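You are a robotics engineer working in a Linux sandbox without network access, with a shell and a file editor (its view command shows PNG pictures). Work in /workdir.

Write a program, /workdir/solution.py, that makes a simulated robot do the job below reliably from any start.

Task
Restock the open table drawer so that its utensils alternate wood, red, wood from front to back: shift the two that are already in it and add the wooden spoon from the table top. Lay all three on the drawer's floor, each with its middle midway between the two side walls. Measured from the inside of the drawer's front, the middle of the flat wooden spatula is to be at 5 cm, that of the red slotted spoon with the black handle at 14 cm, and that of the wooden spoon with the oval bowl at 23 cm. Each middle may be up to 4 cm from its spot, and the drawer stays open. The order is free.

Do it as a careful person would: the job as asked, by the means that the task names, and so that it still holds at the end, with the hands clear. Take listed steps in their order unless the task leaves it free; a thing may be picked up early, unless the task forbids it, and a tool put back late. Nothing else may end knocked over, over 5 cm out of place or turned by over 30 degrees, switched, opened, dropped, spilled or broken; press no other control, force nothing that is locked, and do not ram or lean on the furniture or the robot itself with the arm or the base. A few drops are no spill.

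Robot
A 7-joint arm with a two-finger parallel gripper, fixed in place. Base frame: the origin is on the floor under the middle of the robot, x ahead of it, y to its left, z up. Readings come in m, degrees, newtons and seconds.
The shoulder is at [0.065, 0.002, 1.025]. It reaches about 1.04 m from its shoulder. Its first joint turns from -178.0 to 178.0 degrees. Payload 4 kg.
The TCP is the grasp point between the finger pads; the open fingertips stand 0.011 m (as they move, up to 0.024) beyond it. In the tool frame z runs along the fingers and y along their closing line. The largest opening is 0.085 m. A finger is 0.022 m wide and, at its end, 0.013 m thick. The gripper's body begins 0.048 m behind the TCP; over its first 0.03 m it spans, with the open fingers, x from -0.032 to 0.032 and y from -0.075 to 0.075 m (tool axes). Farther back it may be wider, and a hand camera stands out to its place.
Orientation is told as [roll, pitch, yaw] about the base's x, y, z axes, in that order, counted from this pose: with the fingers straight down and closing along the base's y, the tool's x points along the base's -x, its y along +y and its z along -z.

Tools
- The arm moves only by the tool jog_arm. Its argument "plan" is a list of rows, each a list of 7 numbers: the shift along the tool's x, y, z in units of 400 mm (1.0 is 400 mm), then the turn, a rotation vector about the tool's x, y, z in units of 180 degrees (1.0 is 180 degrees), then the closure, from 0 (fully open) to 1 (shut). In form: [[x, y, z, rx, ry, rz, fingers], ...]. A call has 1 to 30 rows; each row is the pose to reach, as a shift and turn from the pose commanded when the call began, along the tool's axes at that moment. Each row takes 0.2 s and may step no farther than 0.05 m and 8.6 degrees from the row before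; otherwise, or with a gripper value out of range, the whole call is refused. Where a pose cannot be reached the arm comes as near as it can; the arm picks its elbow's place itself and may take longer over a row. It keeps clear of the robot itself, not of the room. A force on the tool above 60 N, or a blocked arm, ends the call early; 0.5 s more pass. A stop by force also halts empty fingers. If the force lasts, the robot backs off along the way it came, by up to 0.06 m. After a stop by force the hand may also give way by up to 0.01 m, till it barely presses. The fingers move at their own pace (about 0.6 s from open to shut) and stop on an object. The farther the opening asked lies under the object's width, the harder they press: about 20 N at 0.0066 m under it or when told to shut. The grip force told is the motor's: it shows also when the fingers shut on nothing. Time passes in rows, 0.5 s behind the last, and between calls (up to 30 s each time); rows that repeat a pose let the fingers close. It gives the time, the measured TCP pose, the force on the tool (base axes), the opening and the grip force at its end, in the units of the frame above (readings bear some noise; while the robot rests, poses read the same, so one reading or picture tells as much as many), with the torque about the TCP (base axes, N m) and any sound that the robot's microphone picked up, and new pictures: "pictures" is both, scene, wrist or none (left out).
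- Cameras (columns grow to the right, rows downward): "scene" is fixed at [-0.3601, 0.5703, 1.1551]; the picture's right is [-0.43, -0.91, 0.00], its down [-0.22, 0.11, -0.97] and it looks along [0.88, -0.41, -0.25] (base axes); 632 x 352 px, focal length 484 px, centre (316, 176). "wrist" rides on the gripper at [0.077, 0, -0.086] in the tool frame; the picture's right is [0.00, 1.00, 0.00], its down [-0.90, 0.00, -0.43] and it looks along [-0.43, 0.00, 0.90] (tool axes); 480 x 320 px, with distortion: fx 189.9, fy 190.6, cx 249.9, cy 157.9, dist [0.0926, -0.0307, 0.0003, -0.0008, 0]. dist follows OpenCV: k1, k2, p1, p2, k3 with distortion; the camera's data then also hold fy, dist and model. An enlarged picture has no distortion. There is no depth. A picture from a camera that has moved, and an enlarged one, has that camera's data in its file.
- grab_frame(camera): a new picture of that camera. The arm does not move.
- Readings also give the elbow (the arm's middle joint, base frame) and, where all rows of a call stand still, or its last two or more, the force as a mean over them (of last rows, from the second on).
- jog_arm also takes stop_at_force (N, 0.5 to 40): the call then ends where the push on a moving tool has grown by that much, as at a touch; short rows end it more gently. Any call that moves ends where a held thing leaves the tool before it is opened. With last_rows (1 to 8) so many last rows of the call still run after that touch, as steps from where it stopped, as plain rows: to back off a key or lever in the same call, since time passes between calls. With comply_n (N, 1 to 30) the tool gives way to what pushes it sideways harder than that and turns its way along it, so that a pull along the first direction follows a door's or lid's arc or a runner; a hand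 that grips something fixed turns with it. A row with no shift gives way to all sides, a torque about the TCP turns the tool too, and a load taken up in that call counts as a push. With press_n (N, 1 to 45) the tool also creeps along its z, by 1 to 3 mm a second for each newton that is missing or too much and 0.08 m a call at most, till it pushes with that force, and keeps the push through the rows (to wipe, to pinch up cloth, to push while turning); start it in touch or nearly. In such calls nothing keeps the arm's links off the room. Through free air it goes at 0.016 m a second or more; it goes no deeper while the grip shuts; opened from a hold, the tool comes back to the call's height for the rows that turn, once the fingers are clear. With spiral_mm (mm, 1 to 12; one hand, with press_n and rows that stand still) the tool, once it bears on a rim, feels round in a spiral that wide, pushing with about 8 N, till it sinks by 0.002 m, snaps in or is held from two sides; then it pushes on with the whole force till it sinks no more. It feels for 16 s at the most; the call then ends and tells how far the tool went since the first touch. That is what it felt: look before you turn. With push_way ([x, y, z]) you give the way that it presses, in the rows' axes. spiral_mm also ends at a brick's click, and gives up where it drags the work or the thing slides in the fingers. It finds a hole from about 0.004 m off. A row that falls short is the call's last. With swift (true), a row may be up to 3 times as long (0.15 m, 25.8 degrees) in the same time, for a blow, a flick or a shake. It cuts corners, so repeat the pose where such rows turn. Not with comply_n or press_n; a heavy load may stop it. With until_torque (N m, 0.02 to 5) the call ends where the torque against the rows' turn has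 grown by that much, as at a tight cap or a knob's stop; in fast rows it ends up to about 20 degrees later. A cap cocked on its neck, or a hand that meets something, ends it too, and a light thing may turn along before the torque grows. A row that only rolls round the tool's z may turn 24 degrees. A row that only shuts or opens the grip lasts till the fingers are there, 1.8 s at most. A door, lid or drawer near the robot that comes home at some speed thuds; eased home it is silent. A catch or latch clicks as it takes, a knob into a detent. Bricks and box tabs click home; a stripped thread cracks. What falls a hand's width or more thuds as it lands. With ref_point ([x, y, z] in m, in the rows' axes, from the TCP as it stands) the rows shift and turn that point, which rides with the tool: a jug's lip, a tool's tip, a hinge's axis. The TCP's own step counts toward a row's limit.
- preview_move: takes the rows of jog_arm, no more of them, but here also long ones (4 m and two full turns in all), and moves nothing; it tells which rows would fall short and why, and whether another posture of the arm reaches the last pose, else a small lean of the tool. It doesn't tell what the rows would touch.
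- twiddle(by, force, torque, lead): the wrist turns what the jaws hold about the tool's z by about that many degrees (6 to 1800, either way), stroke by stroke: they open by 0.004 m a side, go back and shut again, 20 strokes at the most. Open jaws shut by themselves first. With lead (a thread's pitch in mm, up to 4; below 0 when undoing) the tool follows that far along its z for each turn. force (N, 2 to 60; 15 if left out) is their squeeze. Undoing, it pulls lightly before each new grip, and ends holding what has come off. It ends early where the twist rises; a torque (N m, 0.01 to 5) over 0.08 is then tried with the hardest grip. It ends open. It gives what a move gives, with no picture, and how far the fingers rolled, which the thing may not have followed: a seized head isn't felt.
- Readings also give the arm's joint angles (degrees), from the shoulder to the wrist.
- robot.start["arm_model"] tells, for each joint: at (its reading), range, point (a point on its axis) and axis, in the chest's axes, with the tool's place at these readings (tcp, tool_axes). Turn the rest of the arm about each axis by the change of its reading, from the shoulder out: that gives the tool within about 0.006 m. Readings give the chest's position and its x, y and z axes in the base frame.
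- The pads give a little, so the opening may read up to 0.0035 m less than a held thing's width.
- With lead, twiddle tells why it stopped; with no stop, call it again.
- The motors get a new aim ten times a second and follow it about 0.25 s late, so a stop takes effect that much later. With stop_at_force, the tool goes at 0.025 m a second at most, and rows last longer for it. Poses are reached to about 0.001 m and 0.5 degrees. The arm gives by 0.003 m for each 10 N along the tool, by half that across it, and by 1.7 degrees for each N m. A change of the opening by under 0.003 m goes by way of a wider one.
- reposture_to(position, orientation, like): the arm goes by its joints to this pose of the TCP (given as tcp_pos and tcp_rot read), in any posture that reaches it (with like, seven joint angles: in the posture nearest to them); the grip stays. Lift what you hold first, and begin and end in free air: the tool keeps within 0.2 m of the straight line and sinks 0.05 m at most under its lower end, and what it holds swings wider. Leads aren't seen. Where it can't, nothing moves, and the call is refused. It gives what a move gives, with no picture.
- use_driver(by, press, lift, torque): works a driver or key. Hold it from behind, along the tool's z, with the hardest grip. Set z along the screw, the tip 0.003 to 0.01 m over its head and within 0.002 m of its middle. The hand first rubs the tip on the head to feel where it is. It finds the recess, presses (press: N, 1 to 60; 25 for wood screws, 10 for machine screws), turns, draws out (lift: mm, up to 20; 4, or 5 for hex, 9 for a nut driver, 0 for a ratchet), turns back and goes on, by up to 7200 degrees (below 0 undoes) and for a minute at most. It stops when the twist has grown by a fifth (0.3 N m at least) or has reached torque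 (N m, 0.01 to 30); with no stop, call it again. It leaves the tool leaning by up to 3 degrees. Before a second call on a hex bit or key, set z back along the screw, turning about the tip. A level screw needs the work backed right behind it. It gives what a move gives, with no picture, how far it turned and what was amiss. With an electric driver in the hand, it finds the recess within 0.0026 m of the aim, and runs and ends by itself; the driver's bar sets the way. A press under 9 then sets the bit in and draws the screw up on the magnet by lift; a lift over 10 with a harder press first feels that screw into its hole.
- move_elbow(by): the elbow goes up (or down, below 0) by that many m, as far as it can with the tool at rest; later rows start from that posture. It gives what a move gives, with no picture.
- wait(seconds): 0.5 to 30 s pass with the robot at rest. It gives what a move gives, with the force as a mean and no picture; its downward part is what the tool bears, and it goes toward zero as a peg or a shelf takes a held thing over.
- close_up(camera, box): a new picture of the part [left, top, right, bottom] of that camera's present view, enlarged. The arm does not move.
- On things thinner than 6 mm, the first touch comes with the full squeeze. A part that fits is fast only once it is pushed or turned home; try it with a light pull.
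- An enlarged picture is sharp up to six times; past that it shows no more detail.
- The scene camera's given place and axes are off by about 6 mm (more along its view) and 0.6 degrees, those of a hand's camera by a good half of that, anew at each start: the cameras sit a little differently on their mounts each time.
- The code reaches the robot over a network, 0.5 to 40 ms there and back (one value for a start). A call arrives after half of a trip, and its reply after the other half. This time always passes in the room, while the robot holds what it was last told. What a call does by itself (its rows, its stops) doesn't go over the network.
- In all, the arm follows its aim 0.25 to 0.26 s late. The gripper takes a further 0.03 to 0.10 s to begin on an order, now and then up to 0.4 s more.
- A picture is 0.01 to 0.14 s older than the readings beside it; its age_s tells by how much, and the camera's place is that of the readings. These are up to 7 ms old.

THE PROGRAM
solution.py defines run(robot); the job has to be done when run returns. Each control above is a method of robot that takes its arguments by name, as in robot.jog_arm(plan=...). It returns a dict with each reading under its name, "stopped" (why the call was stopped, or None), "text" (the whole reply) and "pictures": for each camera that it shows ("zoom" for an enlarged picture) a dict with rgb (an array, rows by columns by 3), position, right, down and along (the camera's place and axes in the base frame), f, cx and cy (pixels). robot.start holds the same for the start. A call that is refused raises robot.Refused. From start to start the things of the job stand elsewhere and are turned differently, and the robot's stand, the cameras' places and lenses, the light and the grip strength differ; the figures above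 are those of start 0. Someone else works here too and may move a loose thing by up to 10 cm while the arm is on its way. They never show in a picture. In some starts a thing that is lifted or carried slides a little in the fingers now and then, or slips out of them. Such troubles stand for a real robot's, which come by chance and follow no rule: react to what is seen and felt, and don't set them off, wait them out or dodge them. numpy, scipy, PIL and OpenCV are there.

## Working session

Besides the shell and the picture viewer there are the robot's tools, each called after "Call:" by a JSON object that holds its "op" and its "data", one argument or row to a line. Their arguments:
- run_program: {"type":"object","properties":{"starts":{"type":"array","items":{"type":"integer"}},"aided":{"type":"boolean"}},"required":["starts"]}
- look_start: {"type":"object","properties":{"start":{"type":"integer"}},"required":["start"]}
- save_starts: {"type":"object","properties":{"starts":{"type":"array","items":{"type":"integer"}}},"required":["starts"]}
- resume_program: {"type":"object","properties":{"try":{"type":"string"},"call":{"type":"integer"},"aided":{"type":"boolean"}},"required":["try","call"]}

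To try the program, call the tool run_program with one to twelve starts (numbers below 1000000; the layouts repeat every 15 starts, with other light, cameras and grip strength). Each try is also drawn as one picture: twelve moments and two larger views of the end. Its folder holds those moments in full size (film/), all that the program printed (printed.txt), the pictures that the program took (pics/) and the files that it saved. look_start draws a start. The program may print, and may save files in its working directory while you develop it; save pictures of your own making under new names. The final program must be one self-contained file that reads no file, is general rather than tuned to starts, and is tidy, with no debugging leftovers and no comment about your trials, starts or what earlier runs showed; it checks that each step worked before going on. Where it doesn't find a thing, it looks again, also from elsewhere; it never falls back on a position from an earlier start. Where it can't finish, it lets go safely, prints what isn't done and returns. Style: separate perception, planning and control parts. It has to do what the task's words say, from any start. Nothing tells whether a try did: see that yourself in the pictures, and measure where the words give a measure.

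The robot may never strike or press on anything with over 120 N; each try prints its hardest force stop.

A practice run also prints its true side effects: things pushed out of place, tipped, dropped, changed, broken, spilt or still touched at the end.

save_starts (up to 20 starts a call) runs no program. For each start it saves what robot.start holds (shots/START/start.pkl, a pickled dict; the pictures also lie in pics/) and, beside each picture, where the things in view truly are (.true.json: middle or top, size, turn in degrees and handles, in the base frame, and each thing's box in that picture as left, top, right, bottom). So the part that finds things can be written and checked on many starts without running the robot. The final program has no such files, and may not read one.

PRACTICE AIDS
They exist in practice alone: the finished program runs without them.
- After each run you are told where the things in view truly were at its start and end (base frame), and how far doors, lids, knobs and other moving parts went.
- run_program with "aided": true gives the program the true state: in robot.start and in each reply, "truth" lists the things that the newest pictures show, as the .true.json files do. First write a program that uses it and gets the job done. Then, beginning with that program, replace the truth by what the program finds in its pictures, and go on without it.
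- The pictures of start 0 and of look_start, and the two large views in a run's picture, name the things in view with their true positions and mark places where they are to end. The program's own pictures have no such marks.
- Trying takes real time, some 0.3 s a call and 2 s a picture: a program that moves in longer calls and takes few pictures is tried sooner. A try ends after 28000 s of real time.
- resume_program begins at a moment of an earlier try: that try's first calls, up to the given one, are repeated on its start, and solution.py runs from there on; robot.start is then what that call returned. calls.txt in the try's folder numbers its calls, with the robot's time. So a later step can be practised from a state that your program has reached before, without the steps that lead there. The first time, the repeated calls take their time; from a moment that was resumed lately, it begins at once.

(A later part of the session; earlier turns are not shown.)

Call:
{"op": "run_program", "data": {
  "starts": [400,401,402,403,404,405,406,407,408,409,410,411]
}}

```text
start 400: the program ran to its end; ended at 343 s after 124 calls; force stops 0; side effects: none; picture: runs/030_start400/film.png
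truly, at the start (base frame, m): wooden spatula middle [0.495, 0.235, 0.759], turned -90.0 degrees; spoon drawer top [0.563, 0.235, 0.754], turned -90.0 degrees; slotted spoon middle [0.646, 0.258, 0.765], turned 63.0 degrees; wooden spoon middle [0.824, -0.027, 0.919], turned -90.0 degrees; second table drawer middle [0.504, 0.235, 0.782], slid to 0.33 (shut 0.0, open 0.33)
truly, at the end (base frame, m): wooden spatula middle [0.416, 0.235, 0.759], turned -91.0 degrees; spoon drawer top [0.563, 0.235, 0.754], turned -90.0 degrees; slotted spoon middle [0.502, 0.241, 0.765], turned 89.0 degrees; wooden spoon middle [0.593, 0.238, 0.761], turned -89.0 degrees; second table drawer middle [0.504, 0.235, 0.782], slid to 0.33 (shut 0.0, open 0.33)
truly, parts that move: second table drawer slides from 0 (shut) to 330 (open) mm: 330 at the start, 330 to 330 on the way, 330 at the end; third table drawer slides from 0 (shut) to 330 (open) mm: 0 at the start, 0 to 0 on the way, 0 at the end
Done. Distances from the spots: wooden spatula 0.5 cm, red slotted spoon 0.5 cm, wooden spoon 0.4 cm.

start 401: the program ran to its end; ended at 442 s after 187 calls; force stops 0; side effects: none; picture: runs/030_start401/film.png
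truly, at the start (base frame, m): wooden spatula middle [0.587, 0.241, 0.759], turned -135.0 degrees; spoon drawer top [0.635, 0.192, 0.754], turned -135.0 degrees; slotted spoon middle [0.689, 0.151, 0.765], turned 23.0 degrees; wooden spoon middle [0.634, -0.178, 0.919], turned -135.0 degrees
truly, at the end (base frame, m): wooden spatula middle [0.53, 0.294, 0.759], turned -135.0 degrees; spoon drawer top [0.635, 0.192, 0.754], turned -135.0 degrees; slotted spoon middle [0.591, 0.237, 0.765], turned 46.0 degrees; wooden spoon middle [0.653, 0.174, 0.761], turned -134.0 degrees; second table drawer middle [0.593, 0.234, 0.782], slid to 0.33 (shut 0.0, open 0.33)
truly, parts that move: second table drawer slides from 0 (shut) to 330 (open) mm: 330 at the start, 330 to 330 on the way, 330 at the end; third table drawer slides from 0 (shut) to 330 (open) mm: 0 at the start, 0 to 0 on the way, 0 at the end
Looking again: the wooden spatula isn't where it was
Looking again: stopped in row 11: the held thing left the tool; the commanded pose is now the measured one
Looking again: stopped in row 4: the held thing left the tool; the commanded pose is now the measured one
Looking again: stopped in row 8: the held thing left the tool; the commanded pose is now the measured one
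Done. Distances from the spots: wooden spatula 0.6 cm, red slotted spoon 0.3 cm, wooden spoon 0.2 cm.

start 402: the program ran to its end; ended at 649 s after 239 calls; force stops 0; side effects: none; picture: runs/030_start402/film.png
truly, at the start (base frame, m): wooden spatula middle [0.395, 0.435, 0.759], turned -90.0 degrees; spoon drawer top [0.463, 0.435, 0.754], turned -90.0 degrees; slotted spoon middle [0.54, 0.416, 0.765], turned -91.0 degrees; wooden spoon middle [0.724, 0.173, 0.919], turned -90.0 degrees
truly, at the end (base frame, m): wooden spatula middle [0.319, 0.433, 0.759], turned -90.0 degrees; spoon drawer top [0.463, 0.435, 0.754], turned -90.0 degrees; slotted spoon middle [0.401, 0.432, 0.765], turned -90.0 degrees; wooden spoon middle [0.556, 0.434, 0.908], turned -89.0 degrees; second table drawer middle [0.404, 0.435, 0.782], slid to 0.33 (shut 0.0, open 0.33)
truly, parts that move: second table drawer slides from 0 (shut) to 330 (open) mm: 330 at the start, 330 to 330 on the way, 330 at the end; third table drawer slides from 0 (shut) to 330 (open) mm: 0 at the start, 0 to 0 on the way, 0 at the end
Looking again: the wooden spatula isn't where it was
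Looking again: stopped in row 5: the held thing left the tool; the commanded pose is now the measured one
Looking again: stopped in row 5: the held thing left the tool; the commanded pose is now the measured one
Looking again: stopped in row 11: the force on the tool changed by as much as was asked; the commanded pose now lies on the row's line, as far along as the tool got
Not done: the wooden spoon wasn't seen in the drawer.

start 403: the program ran to its end; ended at 315 s after 110 calls; force stops 0; side effects: none; picture: runs/030_start403/film.png
truly, at the start (base frame, m): wooden spatula middle [0.445, 0.385, 0.759], turned -90.0 degrees; spoon drawer top [0.513, 0.385, 0.754], turned -90.0 degrees; slotted spoon middle [0.615, 0.399, 0.765], turned -71.0 degrees; wooden spoon middle [0.774, 0.123, 0.919], turned -90.0 degrees
truly, at the end (base frame, m): wooden spatula middle [0.367, 0.382, 0.759], turned -90.0 degrees; spoon drawer top [0.513, 0.385, 0.754], turned -90.0 degrees; slotted spoon middle [0.449, 0.383, 0.765], turned -91.0 degrees; wooden spoon middle [0.544, 0.383, 0.761], turned -90.0 degrees; second table drawer middle [0.454, 0.385, 0.782], slid to 0.33 (shut 0.0, open 0.33)
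truly, parts that move: second table drawer slides from 0 (shut) to 330 (open) mm: 330 at the start, 330 to 330 on the way, 330 at the end; third table drawer slides from 0 (shut) to 330 (open) mm: 0 at the start, 0 to 0 on the way, 0 at the end
Looking again: the wooden spatula isn't where it was
Done. Distances from the spots: wooden spatula 0.6 cm, red slotted spoon 0.3 cm, wooden spoon 0.3 cm.

start 404: the program ran to its end; ended at 254 s after 108 calls; force stops 0; side effects: none; picture: runs/030_start404/film.png
truly, at the start (base frame, m): wooden spatula middle [0.145, 0.585, 0.759], turned -90.0 degrees; spoon drawer top [0.213, 0.585, 0.754], turned -90.0 degrees; slotted spoon middle [0.276, 0.623, 0.765], turned 111.0 degrees; wooden spoon middle [0.474, 0.323, 0.919], turned -90.0 degrees; second table drawer middle [0.154, 0.585, 0.782], slid to 0.33 (shut 0.0, open 0.33); worn chopping board middle [0.474, 0.323, 0.906], turned -93.0 degrees
truly, at the end (base frame, m): wooden spatula middle [0.069, 0.582, 0.759], turned -90.0 degrees; spoon drawer top [0.213, 0.585, 0.754], turned -90.0 degrees; slotted spoon middle [0.154, 0.581, 0.765], turned 90.0 degrees; wooden spoon middle [0.24, 0.583, 0.761], turned -89.0 degrees; second table drawer middle [0.154, 0.585, 0.782], slid to 0.33 (shut 0.0, open 0.33)
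truly, parts that move: second table drawer slides from 0 (shut) to 330 (open) mm: 330 at the start, 330 to 330 on the way, 330 at the end; third table drawer slides from 0 (shut) to 330 (open) mm: 0 at the start, 0 to 0 on the way, 0 at the end
Done. Distances from the spots: wooden spatula 0.6 cm, red slotted spoon 0.2 cm, wooden spoon 0.3 cm.

start 405: the program ran to its end; ended at 429 s after 150 calls; force stops 0; side effects: none; picture: runs/030_start405/film.png
truly, at the start (base frame, m): wooden spatula middle [0.396, 0.304, 0.759], turned -45.0 degrees; spoon drawer top [0.444, 0.352, 0.754], turned -45.0 degrees; slotted spoon middle [0.536, 0.439, 0.765], turned -70.0 degrees; wooden spoon middle [0.814, 0.352, 0.919], turned -45.0 degrees; second table drawer middle [0.402, 0.31, 0.782], slid to 0.33 (shut 0.0, open 0.33)
truly, at the end (base frame, m): wooden spatula middle [0.343, 0.249, 0.759], turned -45.0 degrees; spoon drawer top [0.444, 0.352, 0.754], turned -45.0 degrees; slotted spoon middle [0.399, 0.31, 0.765], turned -45.0 degrees; wooden spoon middle [0.461, 0.371, 0.761], turned -45.0 degrees; second table drawer middle [0.402, 0.31, 0.782], slid to 0.33 (shut 0.0, open 0.33)
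truly, parts that move: second table drawer slides from 0 (shut) to 330 (open) mm: 330 at the start, 330 to 330 on the way, 330 at the end; third table drawer slides from 0 (shut) to 330 (open) mm: 0 at the start, 0 to 0 on the way, 0 at the end
Looking again: a finger came down on something
Looking again: stopped in row 8: the held thing left the tool; the commanded pose is now the measured one
Done. Distances from the spots: wooden spatula 0.7 cm, red slotted spoon 0.3 cm, wooden spoon 0.2 cm.

start 406: the program ran to its end; ended at 336 s after 122 calls; force stops 0; side effects: none; picture: runs/030_start406/film.png
truly, at the start (base frame, m): wooden spatula middle [0.587, 0.241, 0.759], turned -135.0 degrees; spoon drawer top [0.635, 0.192, 0.754], turned -135.0 degrees; slotted spoon middle [0.682, 0.143, 0.765], turned -143.0 degrees; wooden spoon middle [0.634, -0.178, 0.919], turned -135.0 degrees; worn chopping board middle [0.634, -0.178, 0.906], turned -138.0 degrees
truly, at the end (base frame, m): wooden spatula middle [0.532, 0.293, 0.759], turned -135.0 degrees; spoon drawer top [0.635, 0.192, 0.754], turned -135.0 degrees; slotted spoon middle [0.601, 0.218, 0.765], turned -129.0 degrees; wooden spoon middle [0.657, 0.175, 0.761], turned 45.0 degrees; second table drawer middle [0.593, 0.234, 0.782], slid to 0.33 (shut 0.0, open 0.33)
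truly, parts that move: second table drawer slides from 0 (shut) to 330 (open) mm: 330 at the start, 330 to 330 on the way, 330 at the end; third table drawer slides from 0 (shut) to 330 (open) mm: 0 at the start, 0 to 0 on the way, 0 at the end
Looking again: stopped in row 4: the held thing left the tool; the commanded pose is now the measured one
Looking again: stopped in row 4: the held thing left the tool; the commanded pose is now the measured one
Done. Distances from the spots: wooden spatula 0.8 cm, red slotted spoon 1.9 cm, wooden spoon 0.4 cm.

start 407: the program ran to its end; ended at 320 s after 112 calls; force stops 0; side effects: none; picture: runs/030_start407/film.png
truly, at the start (base frame, m): wooden spatula middle [0.445, 0.311, 0.759], turned -135.0 degrees; spoon drawer top [0.494, 0.263, 0.754], turned -135.0 degrees; slotted spoon middle [0.567, 0.194, 0.765], turned 14.0 degrees; wooden spoon middle [0.493, -0.107, 0.919], turned -135.0 degrees; worn chopping board middle [0.493, -0.107, 0.906], turned -138.0 degrees; non-slip mat middle [0.598, -0.049, 0.901], turned -130.0 degrees
truly, at the end (base frame, m): wooden spatula middle [0.386, 0.368, 0.759], turned -136.0 degrees; spoon drawer top [0.494, 0.263, 0.754], turned -135.0 degrees; slotted spoon middle [0.455, 0.312, 0.765], turned 44.0 degrees; wooden spoon middle [0.514, 0.242, 0.761], turned -134.0 degrees; second table drawer middle [0.452, 0.305, 0.782], slid to 0.33 (shut 0.0, open 0.33)
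truly, parts that move: second table drawer slides from 0 (shut) to 330 (open) mm: 330 at the start, 330 to 330 on the way, 330 at the end; tortilla press lever turns from -1 (shut) to 112 (open) degrees: 112 at the start, 112 to 112 on the way, 112 at the end; third table drawer slides from 0 (shut) to 330 (open) mm: 0 at the start, 0 to 0 on the way, 0 at the end
Done. Distances from the spots: wooden spatula 0.2 cm, red slotted spoon 1.0 cm, wooden spoon 0.2 cm.

start 408: the program ran to its end; ended at 269 s after 99 calls; force stops 0; side effects: none; picture: runs/030_start408/film.png
truly, at the start (base frame, m): wooden spatula middle [0.395, 0.535, 0.759], turned -90.0 degrees; spoon drawer top [0.463, 0.535, 0.754], turned -90.0 degrees; slotted spoon middle [0.55, 0.551, 0.765], turned -105.0 degrees; wooden spoon middle [0.724, 0.273, 0.919], turned -90.0 degrees; worn chopping board middle [0.724, 0.273, 0.906], turned -93.0 degrees; third table drawer middle [0.734, -0.04, 0.782], slid to 0.0 (shut 0.0, open 0.33)
truly, at the end (base frame, m): wooden spatula middle [0.317, 0.533, 0.759], turned -90.0 degrees; spoon drawer top [0.463, 0.535, 0.754], turned -90.0 degrees; slotted spoon middle [0.401, 0.535, 0.765], turned -89.0 degrees; wooden spoon middle [0.491, 0.533, 0.761], turned -90.0 degrees; second table drawer middle [0.404, 0.535, 0.782], slid to 0.33 (shut 0.0, open 0.33)
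truly, parts that move: third table drawer slides from 0 (shut) to 330 (open) mm: 0 at the start, 0 to 0 on the way, 0 at the end; second table drawer slides from 0 (shut) to 330 (open) mm: 330 at the start, 330 to 330 on the way, 330 at the end
Done. Distances from the spots: wooden spatula 0.5 cm, red slotted spoon 0.2 cm, wooden spoon 0.2 cm.

start 409: the program ran to its end; ended at 245 s after 97 calls; force stops 0; side effects: none; picture: runs/030_start409/film.png
truly, at the start (base frame, m): wooden spatula middle [0.685, -0.245, 0.759], turned 180.0 degrees; spoon drawer top [0.685, -0.313, 0.754], turned 180.0 degrees; slotted spoon middle [0.672, -0.378, 0.765], turned -166.0 degrees; wooden spoon middle [0.423, -0.574, 0.919], turned 180.0 degrees; third table drawer middle [0.11, -0.584, 0.782], slid to 0.0 (shut 0.0, open 0.33); worn chopping board middle [0.423, -0.574, 0.906], turned 177.0 degrees
truly, at the end (base frame, m): wooden spatula middle [0.686, -0.167, 0.759], turned 180.0 degrees; spoon drawer top [0.685, -0.313, 0.754], turned 180.0 degrees; slotted spoon middle [0.682, -0.251, 0.765], turned -179.0 degrees; wooden spoon middle [0.683, -0.345, 0.761], turned 179.0 degrees; second table drawer middle [0.685, -0.254, 0.782], slid to 0.33 (shut 0.0, open 0.33)
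truly, parts that move: third table drawer slides from 0 (shut) to 330 (open) mm: 0 at the start, 0 to 0 on the way, 0 at the end; second table drawer slides from 0 (shut) to 330 (open) mm: 330 at the start, 330 to 330 on the way, 330 at the end
Done. Distances from the spots: wooden spatula 0.5 cm, red slotted spoon 0.2 cm, wooden spoon 0.4 cm.

start 410: the program ran to its end; ended at 308 s after 120 calls; force stops 0; side effects: none; picture: runs/030_start410/film.png
truly, at the start (base frame, m): wooden spatula middle [0.293, 0.545, 0.759], turned -72.0 degrees; spoon drawer top [0.363, 0.535, 0.754], turned -90.0 degrees; slotted spoon middle [0.465, 0.516, 0.765], turned -76.0 degrees; wooden spoon middle [0.624, 0.273, 0.919], turned -90.0 degrees; second table drawer middle [0.304, 0.535, 0.782], slid to 0.33 (shut 0.0, open 0.33)
truly, at the end (base frame, m): wooden spatula middle [0.225, 0.533, 0.759], turned -90.0 degrees; spoon drawer top [0.363, 0.535, 0.754], turned -90.0 degrees; slotted spoon middle [0.301, 0.531, 0.765], turned -89.0 degrees; wooden spoon middle [0.392, 0.539, 0.761], turned -89.0 degrees; second table drawer middle [0.304, 0.535, 0.782], slid to 0.33 (shut 0.0, open 0.33)
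truly, parts that move: second table drawer slides from 0 (shut) to 330 (open) mm: 330 at the start, 330 to 330 on the way, 330 at the end; third table drawer slides from 0 (shut) to 330 (open) mm: 0 at the start, 0 to 0 on the way, 0 at the end
Looking again: the wooden spatula isn't where it was
Done. Distances from the spots: wooden spatula 1.4 cm, red slotted spoon 0.2 cm, wooden spoon 0.4 cm.

start 411: the program ran to its end; ended at 255 s after 106 calls; force stops 0; side effects: none; picture: runs/030_start411/film.png
truly, at the start (base frame, m): wooden spatula middle [0.195, 0.585, 0.759], turned -90.0 degrees; spoon drawer top [0.263, 0.585, 0.754], turned -90.0 degrees; slotted spoon middle [0.359, 0.597, 0.765], turned 93.0 degrees; wooden spoon middle [0.524, 0.323, 0.919], turned -90.0 degrees
truly, at the end (base frame, m): wooden spatula middle [0.119, 0.582, 0.759], turned -90.0 degrees; spoon drawer top [0.263, 0.585, 0.754], turned -90.0 degrees; slotted spoon middle [0.203, 0.587, 0.765], turned 89.0 degrees; wooden spoon middle [0.291, 0.582, 0.761], turned -90.0 degrees; second table drawer middle [0.204, 0.585, 0.782], slid to 0.33 (shut 0.0, open 0.33)
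truly, parts that move: second table drawer slides from 0 (shut) to 330 (open) mm: 330 at the start, 330 to 330 on the way, 330 at the end; third table drawer slides from 0 (shut) to 330 (open) mm: 0 at the start, 0 to 0 on the way, 0 at the end
Done. Distances from the spots: wooden spatula 0.7 cm, red slotted spoon 0.4 cm, wooden spoon 0.2 cm.
```

```bash
cd /workdir && ls runs/030_start402 runs/030_start402/pics && cat runs/030_start402/printed.txt && cat runs/030_start402/calls.txt | cut -c1-220
```

```text
runs/030_start402:
calls.txt
film
film.png
pics
printed.txt
solution.py

runs/030_start402/pics:
000_scene.json
000_scene.png
000_wrist.json
000_wrist.png
005_wrist.json
005_wrist.png
010_wrist.json
010_wrist.png
014_zoom.json
014_zoom.png
024_wrist.json
024_wrist.png
033_zoom.json
033_zoom.png
043_wrist.json
043_wrist.png
058_zoom.json
058_zoom.png
076_zoom.json
076_zoom.png
086_wrist.json
086_wrist.png
097_zoom.json
097_zoom.png
107_wrist.json
107_wrist.png
118_zoom.json
118_zoom.png
127_wrist.json
127_wrist.png
140_zoom.json
140_zoom.png
144_zoom.json
144_zoom.png
149_zoom.json
149_zoom.png
158_wrist.json
158_wrist.png
171_zoom.json
171_zoom.png
176_zoom.json
176_zoom.png
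180_zoom.json
180_zoom.png
184_zoom.json
184_zoom.png
189_zoom.json
189_zoom.png
193_zoom.json
193_zoom.png
197_zoom.json
197_zoom.png
202_zoom.json
202_zoom.png
206_zoom.json
206_zoom.png
211_zoom.json
211_zoom.png
215_zoom.json
215_zoom.png
219_zoom.json
219_zoom.png
223_zoom.json
223_zoom.png
228_zoom.json
228_zoom.png
232_zoom.json
232_zoom.png
236_zoom.json
236_zoom.png
241_zoom.json
241_zoom.png
245_zoom.json
245_zoom.png
249_zoom.json
249_zoom.png
253_zoom.json
253_zoom.png
258_zoom.json
258_zoom.png
262_zoom.json
262_zoom.png
266_zoom.json
266_zoom.png
271_zoom.json
271_zoom.png
275_wrist.json
275_wrist.png
Looking again: the wooden spatula isn't where it was
Looking again: stopped in row 5: the held thing left the tool; the commanded pose is now the measured one
Looking again: stopped in row 5: the held thing left the tool; the commanded pose is now the measured one
Looking again: stopped in row 11: the force on the tool changed by as much as was asked; the commanded pose now lies on the row's line, as far along as the tool got
Not done: the wooden spoon wasn't seen in the drawer.
1 18.0 s reposture_to
2 18.0 s preview_move
3 19.0 s jog_arm
4 19.0 s grab_frame
5 34.9 s reposture_to
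6 35.0 s preview_move
7 35.9 s jog_arm
8 35.9 s grab_frame
9 37.1 s reposture_to
10 37.2 s preview_move
11 38.1 s jog_arm
12 38.2 s close_up
13 56.3 s reposture_to
14 56.3 s preview_move
15 57.6 s jog_arm
16 59.6 s jog_arm
17 65.5 s jog_arm
18 68.6 s jog_arm
19 69.5 s jog_arm
20 69.6 s grab_frame
21 78.0 s jog_arm
22 79.9 s jog_arm
23 82.2 s reposture_to
24 82.2 s preview_move
25 83.5 s jog_arm
26 84.5 s jog_arm
27 84.5 s close_up
28 95.2 s reposture_to
29 95.2 s preview_move
30 96.6 s jog_arm
31 98.5 s jog_arm
32 104.2 s jog_arm
33 107.2 s jog_arm
34 108.2 s jog_arm
35 108.2 s grab_frame
36 110.2 s jog_arm
37 114.3 s jog_arm
38 116.4 s jog_arm
39 117.6 s jog_arm
40 125.1 s jog_arm
41 127.0 s jog_arm
42 130.2 s reposture_to
43 130.2 s preview_move
44 131.6 s jog_arm
45 132.5 s jog_arm
46 132.5 s close_up
47 145.3 s reposture_to
48 145.3 s preview_move
49 146.5 s jog_arm
50 148.4 s jog_arm
51 160.4 s jog_arm
52 162.5 s jog_arm
53 168.5 s jog_arm
54 176.3 s jog_arm
55 178.3 s jog_arm
56 193.0 s reposture_to
57 193.0 s preview_move
58 194.3 s jog_arm
59 195.3 s jog_arm
60 195.3 s close_up
61 210.6 s reposture_to
62 210.7 s preview_move
63 211.8 s jog_arm
64 213.7 s jog_arm
65 219.5 s jog_arm
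66 222.6 s jog_arm
67 223.6 s jog_arm
68 223.6 s grab_frame
69 225.2 s jog_arm
70 227.8 s jog_arm
71 229.0 s jog_arm
72 235.4 s jog_arm
73 237.3 s jog_arm
74 240.3 s reposture_to
75 240.3 s preview_move
76 241.6 s jog_arm
77 242.6 s jog_arm
78 242.6 s close_up
79 250.9 s reposture_to
80 250.9 s preview_move
81 252.2 s jog_arm
82 254.2 s jog_arm
83 260.0 s jog_arm
84 263.2 s jog_arm
85 264.1 s jog_arm
86 264.2 s grab_frame
87 266.1 s jog_arm
88 268.7 s jog_arm
89 270.1 s jog_arm
90 276.6 s jog_arm
91 278.6 s jog_arm
92 281.6 s reposture_to
93 281.6 s preview_move
94 283.0 s jog_arm
95 283.9 s jog_arm
96 283.9 s close_up
97 292.9 s reposture_to
98 292.9 s preview_move
99 294.2 s jog_arm
100 296.2 s jog_arm
101 302.0 s jog_arm
102 305.1 s jog_arm
103 306.1 s jog_arm
104 306.1 s grab_frame
105 308.2 s jog_arm
106 311.0 s jog_arm
107 312.9 s jog_arm
108 314.1 s jog_arm
109 321.9 s jog_arm
110 323.9 s jog_arm
111 326.9 s reposture_to
112 327.0 s preview_move
113 328.3 s jog_arm
114 329.3 s jog_arm
115 329.3 s close_up
116 340.4 s reposture_to
117 340.4 s preview_move
118 341.4 s jog_arm
119 341.4 s close_up
120 347.2 s reposture_to
121 347.2 s preview_move
122 348.2 s jog_arm
123 348.2 s close_up
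124 359.6 s reposture_to
125 359.7 s preview_move
126 361.0 s jog_arm
127 362.8 s jog_arm
128 363.7 s jog_arm
129 366.8 s jog_arm
130 367.8 s jog_arm
131 367.8 s grab_frame
132 369.5 s jog_arm
133 384.2 s jog_arm
134 389.7 s jog_arm
135 390.8 s jog_arm
136 392.0 s jog_arm
137 394.7 s jog_arm
138 396.3 s jog_arm
139 398.6 s reposture_to
140 398.6 s preview_move
141 400.0 s jog_arm
142 400.9 s jog_arm
143 401.0 s close_up
144 412.3 s reposture_to
145 412.3 s preview_move
146 413.2 s jog_arm
147 413.3 s close_up
148 418.6 s reposture_to
149 418.7 s preview_move
150 419.6 s jog_arm
151 419.6 s close_up
152 426.8 s reposture_to
153 426.9 s preview_move
154 427.8 s jog_arm
155 427.8 s close_up
156 433.3 s reposture_to
157 433.3 s preview_move
158 434.2 s jog_arm
159 434.3 s close_up
160 442.7 s reposture_to
161 442.7 s preview_move
162 443.6 s jog_arm
163 443.7 s close_up
164 454.7 s reposture_to
165 454.8 s preview_move
166 455.7 s jog_arm
167 455.7 s close_up
168 466.4 s reposture_to
169 466.5 s preview_move
170 467.4 s jog_arm
171 467.4 s close_up
172 480.2 s reposture_to
173 480.2 s preview_move
174 481.2 s jog_arm
175 481.2 s close_up
176 490.1 s reposture_to
177 490.2 s preview_move
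178 491.1 s jog_arm
179 491.1 s close_up
180 496.7 s reposture_to
181 496.8 s preview_move
182 497.7 s jog_arm
183 497.7 s close_up
184 505.2 s reposture_to
185 505.2 s preview_move
186 506.2 s jog_arm
187 506.2 s close_up
188 513.0 s reposture_to
189 513.0 s preview_move
190 514.0 s jog_arm
191 514.0 s close_up
192 525.8 s reposture_to
193 525.9 s preview_move
194 526.8 s jog_arm
195 526.8 s close_up
196 537.3 s reposture_to
197 537.4 s preview_move
198 538.3 s jog_arm
199 538.3 s close_up
200 549.7 s reposture_to
201 549.8 s preview_move
202 550.7 s jog_arm
203 550.7 s close_up
204 564.1 s reposture_to
205 564.2 s preview_move
206 565.1 s jog_arm
207 565.1 s close_up
208 575.4 s reposture_to
209 575.4 s preview_move
210 576.4 s jog_arm
211 576.4 s close_up
212 580.9 s reposture_to
213 581.0 s preview_move
214 581.9 s jog_arm
215 581.9 s close_up
216 592.1 s reposture_to
217 592.2 s preview_move
218 593.1 s jog_arm
219 593.2 s close_up
220 599.7 s reposture_to
221 599.8 s preview_move
222 600.7 s jog_arm
223 600.7 s close_up
224 610.0 s reposture_to
225 610.0 s preview_move
226 610.9 s jog_arm
227 611.0 s close_up
228 620.7 s reposture_to
229 620.7 s preview_move
230 621.7 s jog_arm
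231 621.7 s close_up
232 632.9 s reposture_to
233 633.0 s preview_move
234 633.9 s jog_arm
235 633.9 s close_up
236 647.9 s reposture_to
237 647.9 s preview_move
238 648.9 s jog_arm
239 648.9 s grab_frame
```

```bash
cd /workdir && wc -l parts/* && cat parts/3_planning.py
```

```text
  323 parts/1_models.py
  123 parts/2a_view.py
  155 parts/2b_drawer.py
  165 parts/2c_utensils.py
  341 parts/3_planning.py
  308 parts/4_control.py
  111 parts/5_job.py
   83 parts/9_dev_truth.py
   34 parts/9_drop.py
   34 parts/9_drop2.py
   50 parts/9_log.py
 1727 total


# ======================================================================================
# Planning
# ======================================================================================

CLEAR_Z = 0.955         # with the TCP this high the fingertips clear the drawer and the table
FREE_Z = 1.06           # and from here up the arm may swing as it likes
MARGIN = 0.006          # kept between the hand and the furniture
HOVER = 0.05            # the hand comes straight down to a grasp from this far over it
GRASP_ROOMS = (0.028, 0.014)    # the fingers open this much wider than a handle to grasp it
RELEASE_ROOM = 0.012            # and this much to let it go
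LANES = np.array([0.11, 0.06])  # a utensil is carried along the table this far from its edge


@functools.cache
def finger_points(opening):
    return np.vstack([box_edge_points(*box) for box in finger_boxes(opening)])


def body_points():
    points = [box_edge_points(*box) for box in HAND_BOXES]
    for (radius, back, front), angle in itertools.product(HAND_CYLINDERS, range(0, 360, 30)):
        points.append(line_points(radius * heading(angle) + back * UP,
                                  radius * heading(angle) + front * UP, 0.015))
    return np.vstack(points)


BODY_POINTS = body_points()


def over(pose):
    """The pose raised till the fingertips clear the drawer, the table and a utensil on it."""
    return at_height(pose, max(CLEAR_Z, pose[2, 3] + HOVER))


@dataclass
class Transfer:
    """Grasp a utensil, carry it and lay it down."""
    item: Lying
    width: float            # of the handle at the grasp
    opening: float          # of the fingers on their way to it
    contact: np.ndarray     # the tool at the grasp
    carry: list             # from the lift to just over the place
    place: np.ndarray

    @property
    def path(self):
        return [over(self.contact), self.contact, *self.carry, self.place, over(self.place)]


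@dataclass
class Rake:
    """Set the fingertips down behind a utensil, or on it, and pull it along."""
    item: Lying
    opening: float
    way: np.ndarray     # the direction of the pull
    way_in: list        # from high up, against the pull, to just over the hook
    pull: list          # from the hook on, with the fingertips on the support

    @property
    def contact(self):
        return self.pull[0]

    @property
    def path(self):
        return [*self.way_in, *self.pull, self.way_in[0]]

    def way_out(self, pose):
        """From anywhere on the rake, back up along the way in."""
        ahead = [p for p in self.way_in[:0:-1] if (p[:3, 3] - pose[:3, 3]) @ self.way > 0.01]
        if not ahead:
            return [self.way_in[0]]
        return [at_height(pose, max(pose[2, 3], ahead[0][2, 3])), *ahead, self.way_in[0]]


class Planner:
    """Proposes moves for one utensil that keep clear of the furniture and of the others."""

    def __init__(self, drawer, item, others):
        self.item, self.kind, self.edge = item, item.kind, drawer.edge
        self.shoulder = transform(np.linalg.inv(drawer.pose), SHOULDER)
        self.furniture = Boxes.furniture(drawer.edge)
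        self.others = Boxes.utensils(others)
        self.itself = Boxes.utensils([item])
        self.held_margin = min(0.0, self.furniture.distance(item.footprint) - 0.002)    # it may touch a wall now

    def moves(self, depth):
        """Moves, the best first, that bring the utensil to a depth in the drawer or on its way there."""
        if self.has_room(depth):
            yield from itertools.islice(self.transfers(depth), 8)
            yield from itertools.islice(self.rakes(), 20)

    def is_clear(self, path, opening, support, held=None, margin=MARGIN):
        """Whether the arm reaches along the path, with room for the hand and what it holds."""
        hand = np.vstack([BODY_POINTS, finger_points(opening)])
        for pose in itertools.chain(path[:1], path[:0:-1], subdivide(path, 0.012, 5.0)):
            if not within_reach(pose, self.shoulder):
                return False
            points = transform(pose, hand)
            if (points[:len(BODY_POINTS), 2].min() < support + MARGIN
                    or self.furniture.distance(points) < margin or self.others.distance(points) < 0.002):
                return False
            if held is not None and self.furniture.distance(transform(pose, held)) < self.held_margin:
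                return False
        return True

    # ---- carrying ----

    def grasp_pose(self, item, station, side, roll, pitch):
        """The tool, shut round the handle with its lowest corner on the support.

        side is 1 with the camera towards the head; roll leans the hand about the handle
        and pitch along it.
        """
        axes = pointing_down(side * item.axis)
        axes = turn(item.axis, roll) @ turn(axes[:, 1], pitch) @ axes
        width = 2 * self.kind.half_width(station)
        tool = pose_of(item.at(station) + self.kind.height(station) * UP, axes)
        sunk = item.z - transform(tool, finger_points(width))[:, 2].min()
        return shifted(tool, axes[:, 2] * sunk / axes[2, 2])

    def held_points(self, grasp):
        """The utensil's rim in the frame of a tool that has grasped it."""
        return transform(np.linalg.inv(grasp) @ self.item.pose, self.kind.rim)

    def place_pose(self, depth, yaw, station, side, roll, pitch):
        """The tool at the release, or None. Near a wall it leans away and stays a little short."""
        opening = 2 * self.kind.half_width(station) + RELEASE_ROOM
        held = self.held_points(self.grasp_pose(self.item, station, side, roll, pitch))
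        goals = {miss: Lying(self.kind, depth + miss, 0.0, yaw, FLOOR_Z) for miss in np.arange(-0.016, 0.017, 0.004)}
        free = [miss for miss, goal in goals.items() if self.others.distance(goal.footprint) > 0.004]
        leans = [lean for lean in range(-20, 21, 5) if abs(lean - roll) <= 20]
        for miss, lean in sorted(itertools.product(free, leans), key=lambda c: abs(c[0]) / 0.004 + abs(c[1]) / 6):
            place = self.grasp_pose(goals[miss], station, side, lean, pitch)
            lowest = min(transform(place, finger_points(opening))[:, 2].min() - 0.001,
                         transform(place, held)[:, 2].min() - 0.004)
            place = shifted(place, (FLOOR_Z - lowest) * UP)
            if self.is_clear([place, over(place)], opening, FLOOR_Z):
                return place
        return None

    def has_room(self, depth):
        """Whether the hand could lay the utensil down at this depth, once it had it."""
        return any(self.place_pose(depth, yaw, self.kind.grips[0], side, 0, pitch) is not None
                   for pitch, yaw, side in itertools.product((0, 28, -28), (90, -90), (1, -1)))

    def transfers(self, depth):
        """Ways to lay the utensil across the drawer at the given depth."""
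        item, kind = self.item, self.kind
        outward = item.axis @ unit(item.at(0) - self.shoulder)  # the wrist likes the camera outside
        choices = itertools.product(enumerate(kind.grips), (1, -1), (0, 5, -5, 10, -10), (0, 15, -15, 28, -28))
        choices = sorted(choices, key=lambda c: c[0][0] - c[1] * outward + abs(c[2]) / 4 + abs(c[3]) / 10)
        for room, ((_, station), side, roll, pitch) in itertools.product(GRASP_ROOMS, choices):
            width = 2 * kind.half_width(station)
            grasp = self.grasp_pose(item, station, side, roll, pitch)
            if (not self.is_clear([grasp, over(grasp)], width + room, item.z)
                    or self.itself.distance(transform(grasp, BODY_POINTS)) < 0.004):
                continue
            for yaw in sorted((90, -90), key=lambda a: abs(wrap(a - item.yaw))):
                place = self.place_pose(depth, yaw, station, side, roll, pitch)
                for carry in self.carries(grasp, place, width) if place is not None else ():
                    if self.is_clear(carry + [place], width, FLOOR_Z, self.held_points(grasp)):
                        yield Transfer(item, width, width + room, grasp, carry, place)
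                        break

    def carries(self, grasp, place, width):
        """Low paths from grasp to place, so that a utensil that slips hasn't far to fall."""
        first, last = shifted(grasp, 0.035 * UP), shifted(place, 0.03 * UP)
        if not self.item.in_drawer:
            yield from self.carries_from_table(grasp, last, width)
            return
        yield [first, last]
        for turning_place in (between(first, last, 0.5)[:3, 3], (0.17, 0.0, first[2, 3])):
            yield [first, pose_of(turning_place, first[:3, :3]), pose_of(turning_place, last[:3, :3]), last]

    def carries_from_table(self, grasp, last, width):
        """Paths that skim the table till they are behind the drawer, and then sink round its edge."""
        underside = transform(np.linalg.inv(grasp), self.item.at(self.kind.balance))
        load = np.vstack([finger_points(width), self.held_points(grasp), underside])

        def skimming(pose, x, height):
            """The tool moved to x, this high over the table or over a slope that falls from its edge."""
            pose = shifted(pose, (x - pose[0, 3], 0, 0))
            points = transform(pose, load)
            ground = TABLE_Z[1] - np.maximum(self.edge - MARGIN - points[:, 0], 0)
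            return shifted(pose, (height - (points[:, 2] - ground).min()) * UP)

        high, start = BOARD + 0.013, grasp[0, 3]
        brink = skimming(last, self.edge + 0.03, high)
        round_edge = [skimming(last, self.edge + x, MARGIN + 0.001) for x in np.arange(0.012, -0.04, -0.007)]
        for down, lane in itertools.product((round_edge, [at_height(last, brink[2, 3])]), self.edge + LANES):
            yield [skimming(grasp, start, high), skimming(grasp, min(lane, start), high),
                   skimming(last, min(lane, start + abs(last[1, 3] - grasp[1, 3]) / 2), high),
                   brink, *down, at_height(last, TABLE_Z[0]), last]

    # ---- raking ----

    @staticmethod
    def rake_pose(tip, way, lean, side, opening):
        """The tool leaning along `way` with the leading edge of its fingertips at `tip`."""
        axes = turn(np.cross(UP, way), lean) @ pointing_down(side * way)
        return pose_of(tip - axes @ (side * FINGER_HALF, 0, tip_reach(opening)), axes)

    def rakes(self):
        """Ways to pull the utensil to where it can be grasped."""
        item = self.item
        open_place = np.array([self.edge / 2, 0, 0]) if item.in_drawer else self.shoulder
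        across = np.cross(UP, item.axis)
        across *= np.sign(across @ (open_place - item.at(self.kind.balance))) or 1.0
        square = max((heading(a) for a in range(0, 360, 90)), key=lambda way: way @ across)
        ways = [square, across] if item.in_drawer else [across]
        for (station, opening, beyond), way in itertools.product(self.hooks(), ways):
            length = self.pull_length(station, way, open_place)
            if length:
                yield from self.rakes_from(station, opening, beyond, way, length)

    def hooks(self):
        """(station, opening, how far the fingertips go past the middle line), the surest first."""
        kind = self.kind
        stations = sorted(np.arange(-0.135, kind.neck - 0.015, 0.02), key=lambda s: abs(s - kind.balance))
        yield kind.balance, 0.055, kind.half_width(kind.balance - 0.04) + 0.016
        for room in (0.016, 0.008):
            yield from ((station, 0.0, kind.half_width(station) + room) for station in stations)
        head = (kind.neck + kind.half_length) / 2
        for beyond in (0.002, -0.008, 0.01 - kind.half_width(head)):
            yield head, 0.0, beyond
            yield from ((station, 0.0, beyond) for station in stations if kind.half_width(station) > -beyond)

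    def pull_length(self, station, way, open_place):
        """How far to pull: into the open, short of the other utensils; 0 near the table's edge."""
        item, kind = self.item, self.kind
        wanted = np.clip((open_place - item.at(station)) @ way - 0.025, 0.04, 0.13 if item.in_drawer else 0.09)
        gain = np.ones(len(kind.rim))
        if abs(station - kind.balance) > 0.02:      # it swings about its far end
            pivot = -np.sign(station - kind.balance) * (kind.half_length - 0.04)
            gain = np.maximum((kind.rim[:, 0] - pivot) / (station - pivot), 0)
        for length in np.arange(wanted, 0.025, -0.01):
            moved = item.footprint + length * gain[:, None] * way
            on_table = moved[:, 0].min() > self.edge - 0.01 and moved[:, 0].mean() > self.edge + 0.05
            if self.others.distance(moved) > 0.012 if item.in_drawer else on_table:
                return length
        return 0.03 if item.in_drawer else 0.0

    def rakes_from(self, station, opening, beyond, way, length):
        """The leans with which the hand has room for a pull from one hook, the most upright first."""
        item, kind = self.item, self.kind
        slant = abs(way @ item.axis)
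        beyond = (beyond + slant * (opening / 2 + FINGER_THICK)) / np.sqrt(1 - slant ** 2)
        hook = item.at(station) - beyond * way
        stroke = (length + max(beyond, 0.0)) * way
        lift = (kind.top(station) + 0.007) * UP
        on_top = lift * 0.4 * (beyond < kind.half_width(station))

        def is_clear(path):
            return self.is_clear(path, opening, item.z, margin=0.004)

        leans = [(1, a) for a in (15, 25, 35, 41, 45, 48, 51)] + [(-1, a) for a in (15, 30, 45, 55, 60, 64, 68)]
        for side, lean in leans:
            first = self.rake_pose(hook, way, lean, side, opening)
            if not is_clear([shifted(first, on_top), shifted(first, lift)]):
                continue
            for last_lean in sorted({min(lean, 20), min(lean, 35), lean}):
                pull = [self.rake_pose(hook + share * stroke, way, lean + eased * (last_lean - lean), side, opening)
                        for share, eased in ((0, 0), (0.25, 0.1), (0.5, 0.3), (1, 1))]
                way_in = [over(pull[-1]), *(shifted(pose, lift) for pose in pull[::-1])]
                if is_clear(way_in) and is_clear([shifted(pose, on_top) for pose in pull]):
                    yield Rake(item, opening, way, way_in, pull)
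                    break


def moves_for(drawer, items, waiting):
    """Moves for the waiting utensils in turn and then, if spots are taken, for what lies in the way."""
    def planner(item):
        return Planner(drawer, item, [other for other in items if other is not item])

    for item in waiting:
        yield from planner(item).moves(item.kind.spot)
    for item in (item for item in waiting if not planner(item).has_room(item.kind.spot)):
        spot = Boxes.utensils([Lying(item.kind, item.kind.spot, 0.0, yaw, FLOOR_Z) for yaw in (90, -90)])
        for other in items:
            if other is not item and spot.distance(other.footprint) < 0.025:
                depths = [depth for depth in other.kind.spot + 0.03 * np.array([0, 1, -1, 2, -2, 3, -3, 4, -4, 5, -5])
                          if 0.04 < depth < drawer.edge - 0.04 and abs(depth - item.kind.spot) > 0.08]
                for depth in depths:
                    yield from planner(other).moves(depth)


# ---- the arm as a whole ----

def within_reach(pose, shoulder, spare=0.0):
    return np.linalg.norm(transform(pose, (0, 0, -WRIST_BACK)) - shoulder) < WRIST_REACH - spare


def viewpoint(mount, eye, target, right):
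    """The tool pose that puts the hand's camera at `eye`, with `target` in sight over the fingers."""
    def frame(sight, across):
        third = unit(np.cross(sight, across))
        return np.column_stack([sight, np.cross(third, sight), third])

    sight = unit(mount[:3, 2] - 0.17 * mount[:3, 1])
    axes = frame(unit(np.subtract(target, eye)), right) @ frame(sight, mount[:3, 0]).T
    return pose_of(eye - axes @ mount[:3, 3], axes)


def staging(pose):
    """A pose (base frame) in free air over the given one, drawn in as far as the arm's reach needs."""
    pose = at_height(pose, max(FREE_Z, pose[2, 3]))
    reach = transform(pose, (0, 0, -WRIST_BACK)) - SHOULDER
    excess = np.hypot(*reach[:2]) - np.sqrt(max((WRIST_REACH - 0.03) ** 2 - reach[2] ** 2, 0.01))
    return shifted(pose, -max(excess, 0.0) * heading(bearing(reach)))


def euler_zyz(axes):
    return np.degrees([np.arctan2(axes[1, 2], axes[0, 2]), np.arccos(np.clip(axes[2, 2], -1, 1)),
                       np.arctan2(axes[2, 1], -axes[2, 0])])


def posture(pose, swivel):
    """Joint angles for a tool pose (base frame), the elbow swung out of the upright plane."""
    reach = transform(pose, (0, 0, -WRIST_BACK)) - SHOULDER
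    span = np.clip(np.linalg.norm(reach), UPPER_ARM - FOREARM + 0.001, UPPER_ARM + FOREARM - 0.001)
    raised = np.degrees(np.arccos((UPPER_ARM ** 2 + span ** 2 - FOREARM ** 2) / (2 * UPPER_ARM * span)))
    bend = np.degrees(np.arccos((span ** 2 - UPPER_ARM ** 2 - FOREARM ** 2) / (2 * UPPER_ARM * FOREARM)))
    hinge = turn(reach, swivel) @ unit(np.cross(UP, reach))
    along = turn(hinge, -raised) @ unit(reach)
    upper = np.column_stack([np.cross(hinge, along), hinge, along])
    j1, j2, j3 = euler_zyz(upper)
    if abs(j3) > 90:
        j1, j2, j3 = wrap(j1 + 180), -j2, wrap(j3 + 180)
    j5, j6, j7 = euler_zyz((turn(hinge, bend) @ upper).T @ pose[:3, :3])
    return np.array([j1, j2, -j3, bend, -j5, j6, wrap(180 - j7)])


def first_postures(path):
    """Postures at the start of a path (base frame) from which no joint runs into its end."""
    poses = path[:1] + subdivide(path, 0.06, 15.0)
    for swivel in (0, 15, -15, 30, -30, 45, -45):
        joints = np.unwrap([posture(pose, swivel) for pose in poses], period=360, axis=0)
        if (np.abs(joints[:, 3:]) < JOINT_LIMITS[3:]).all():
            yield joints[0]
```

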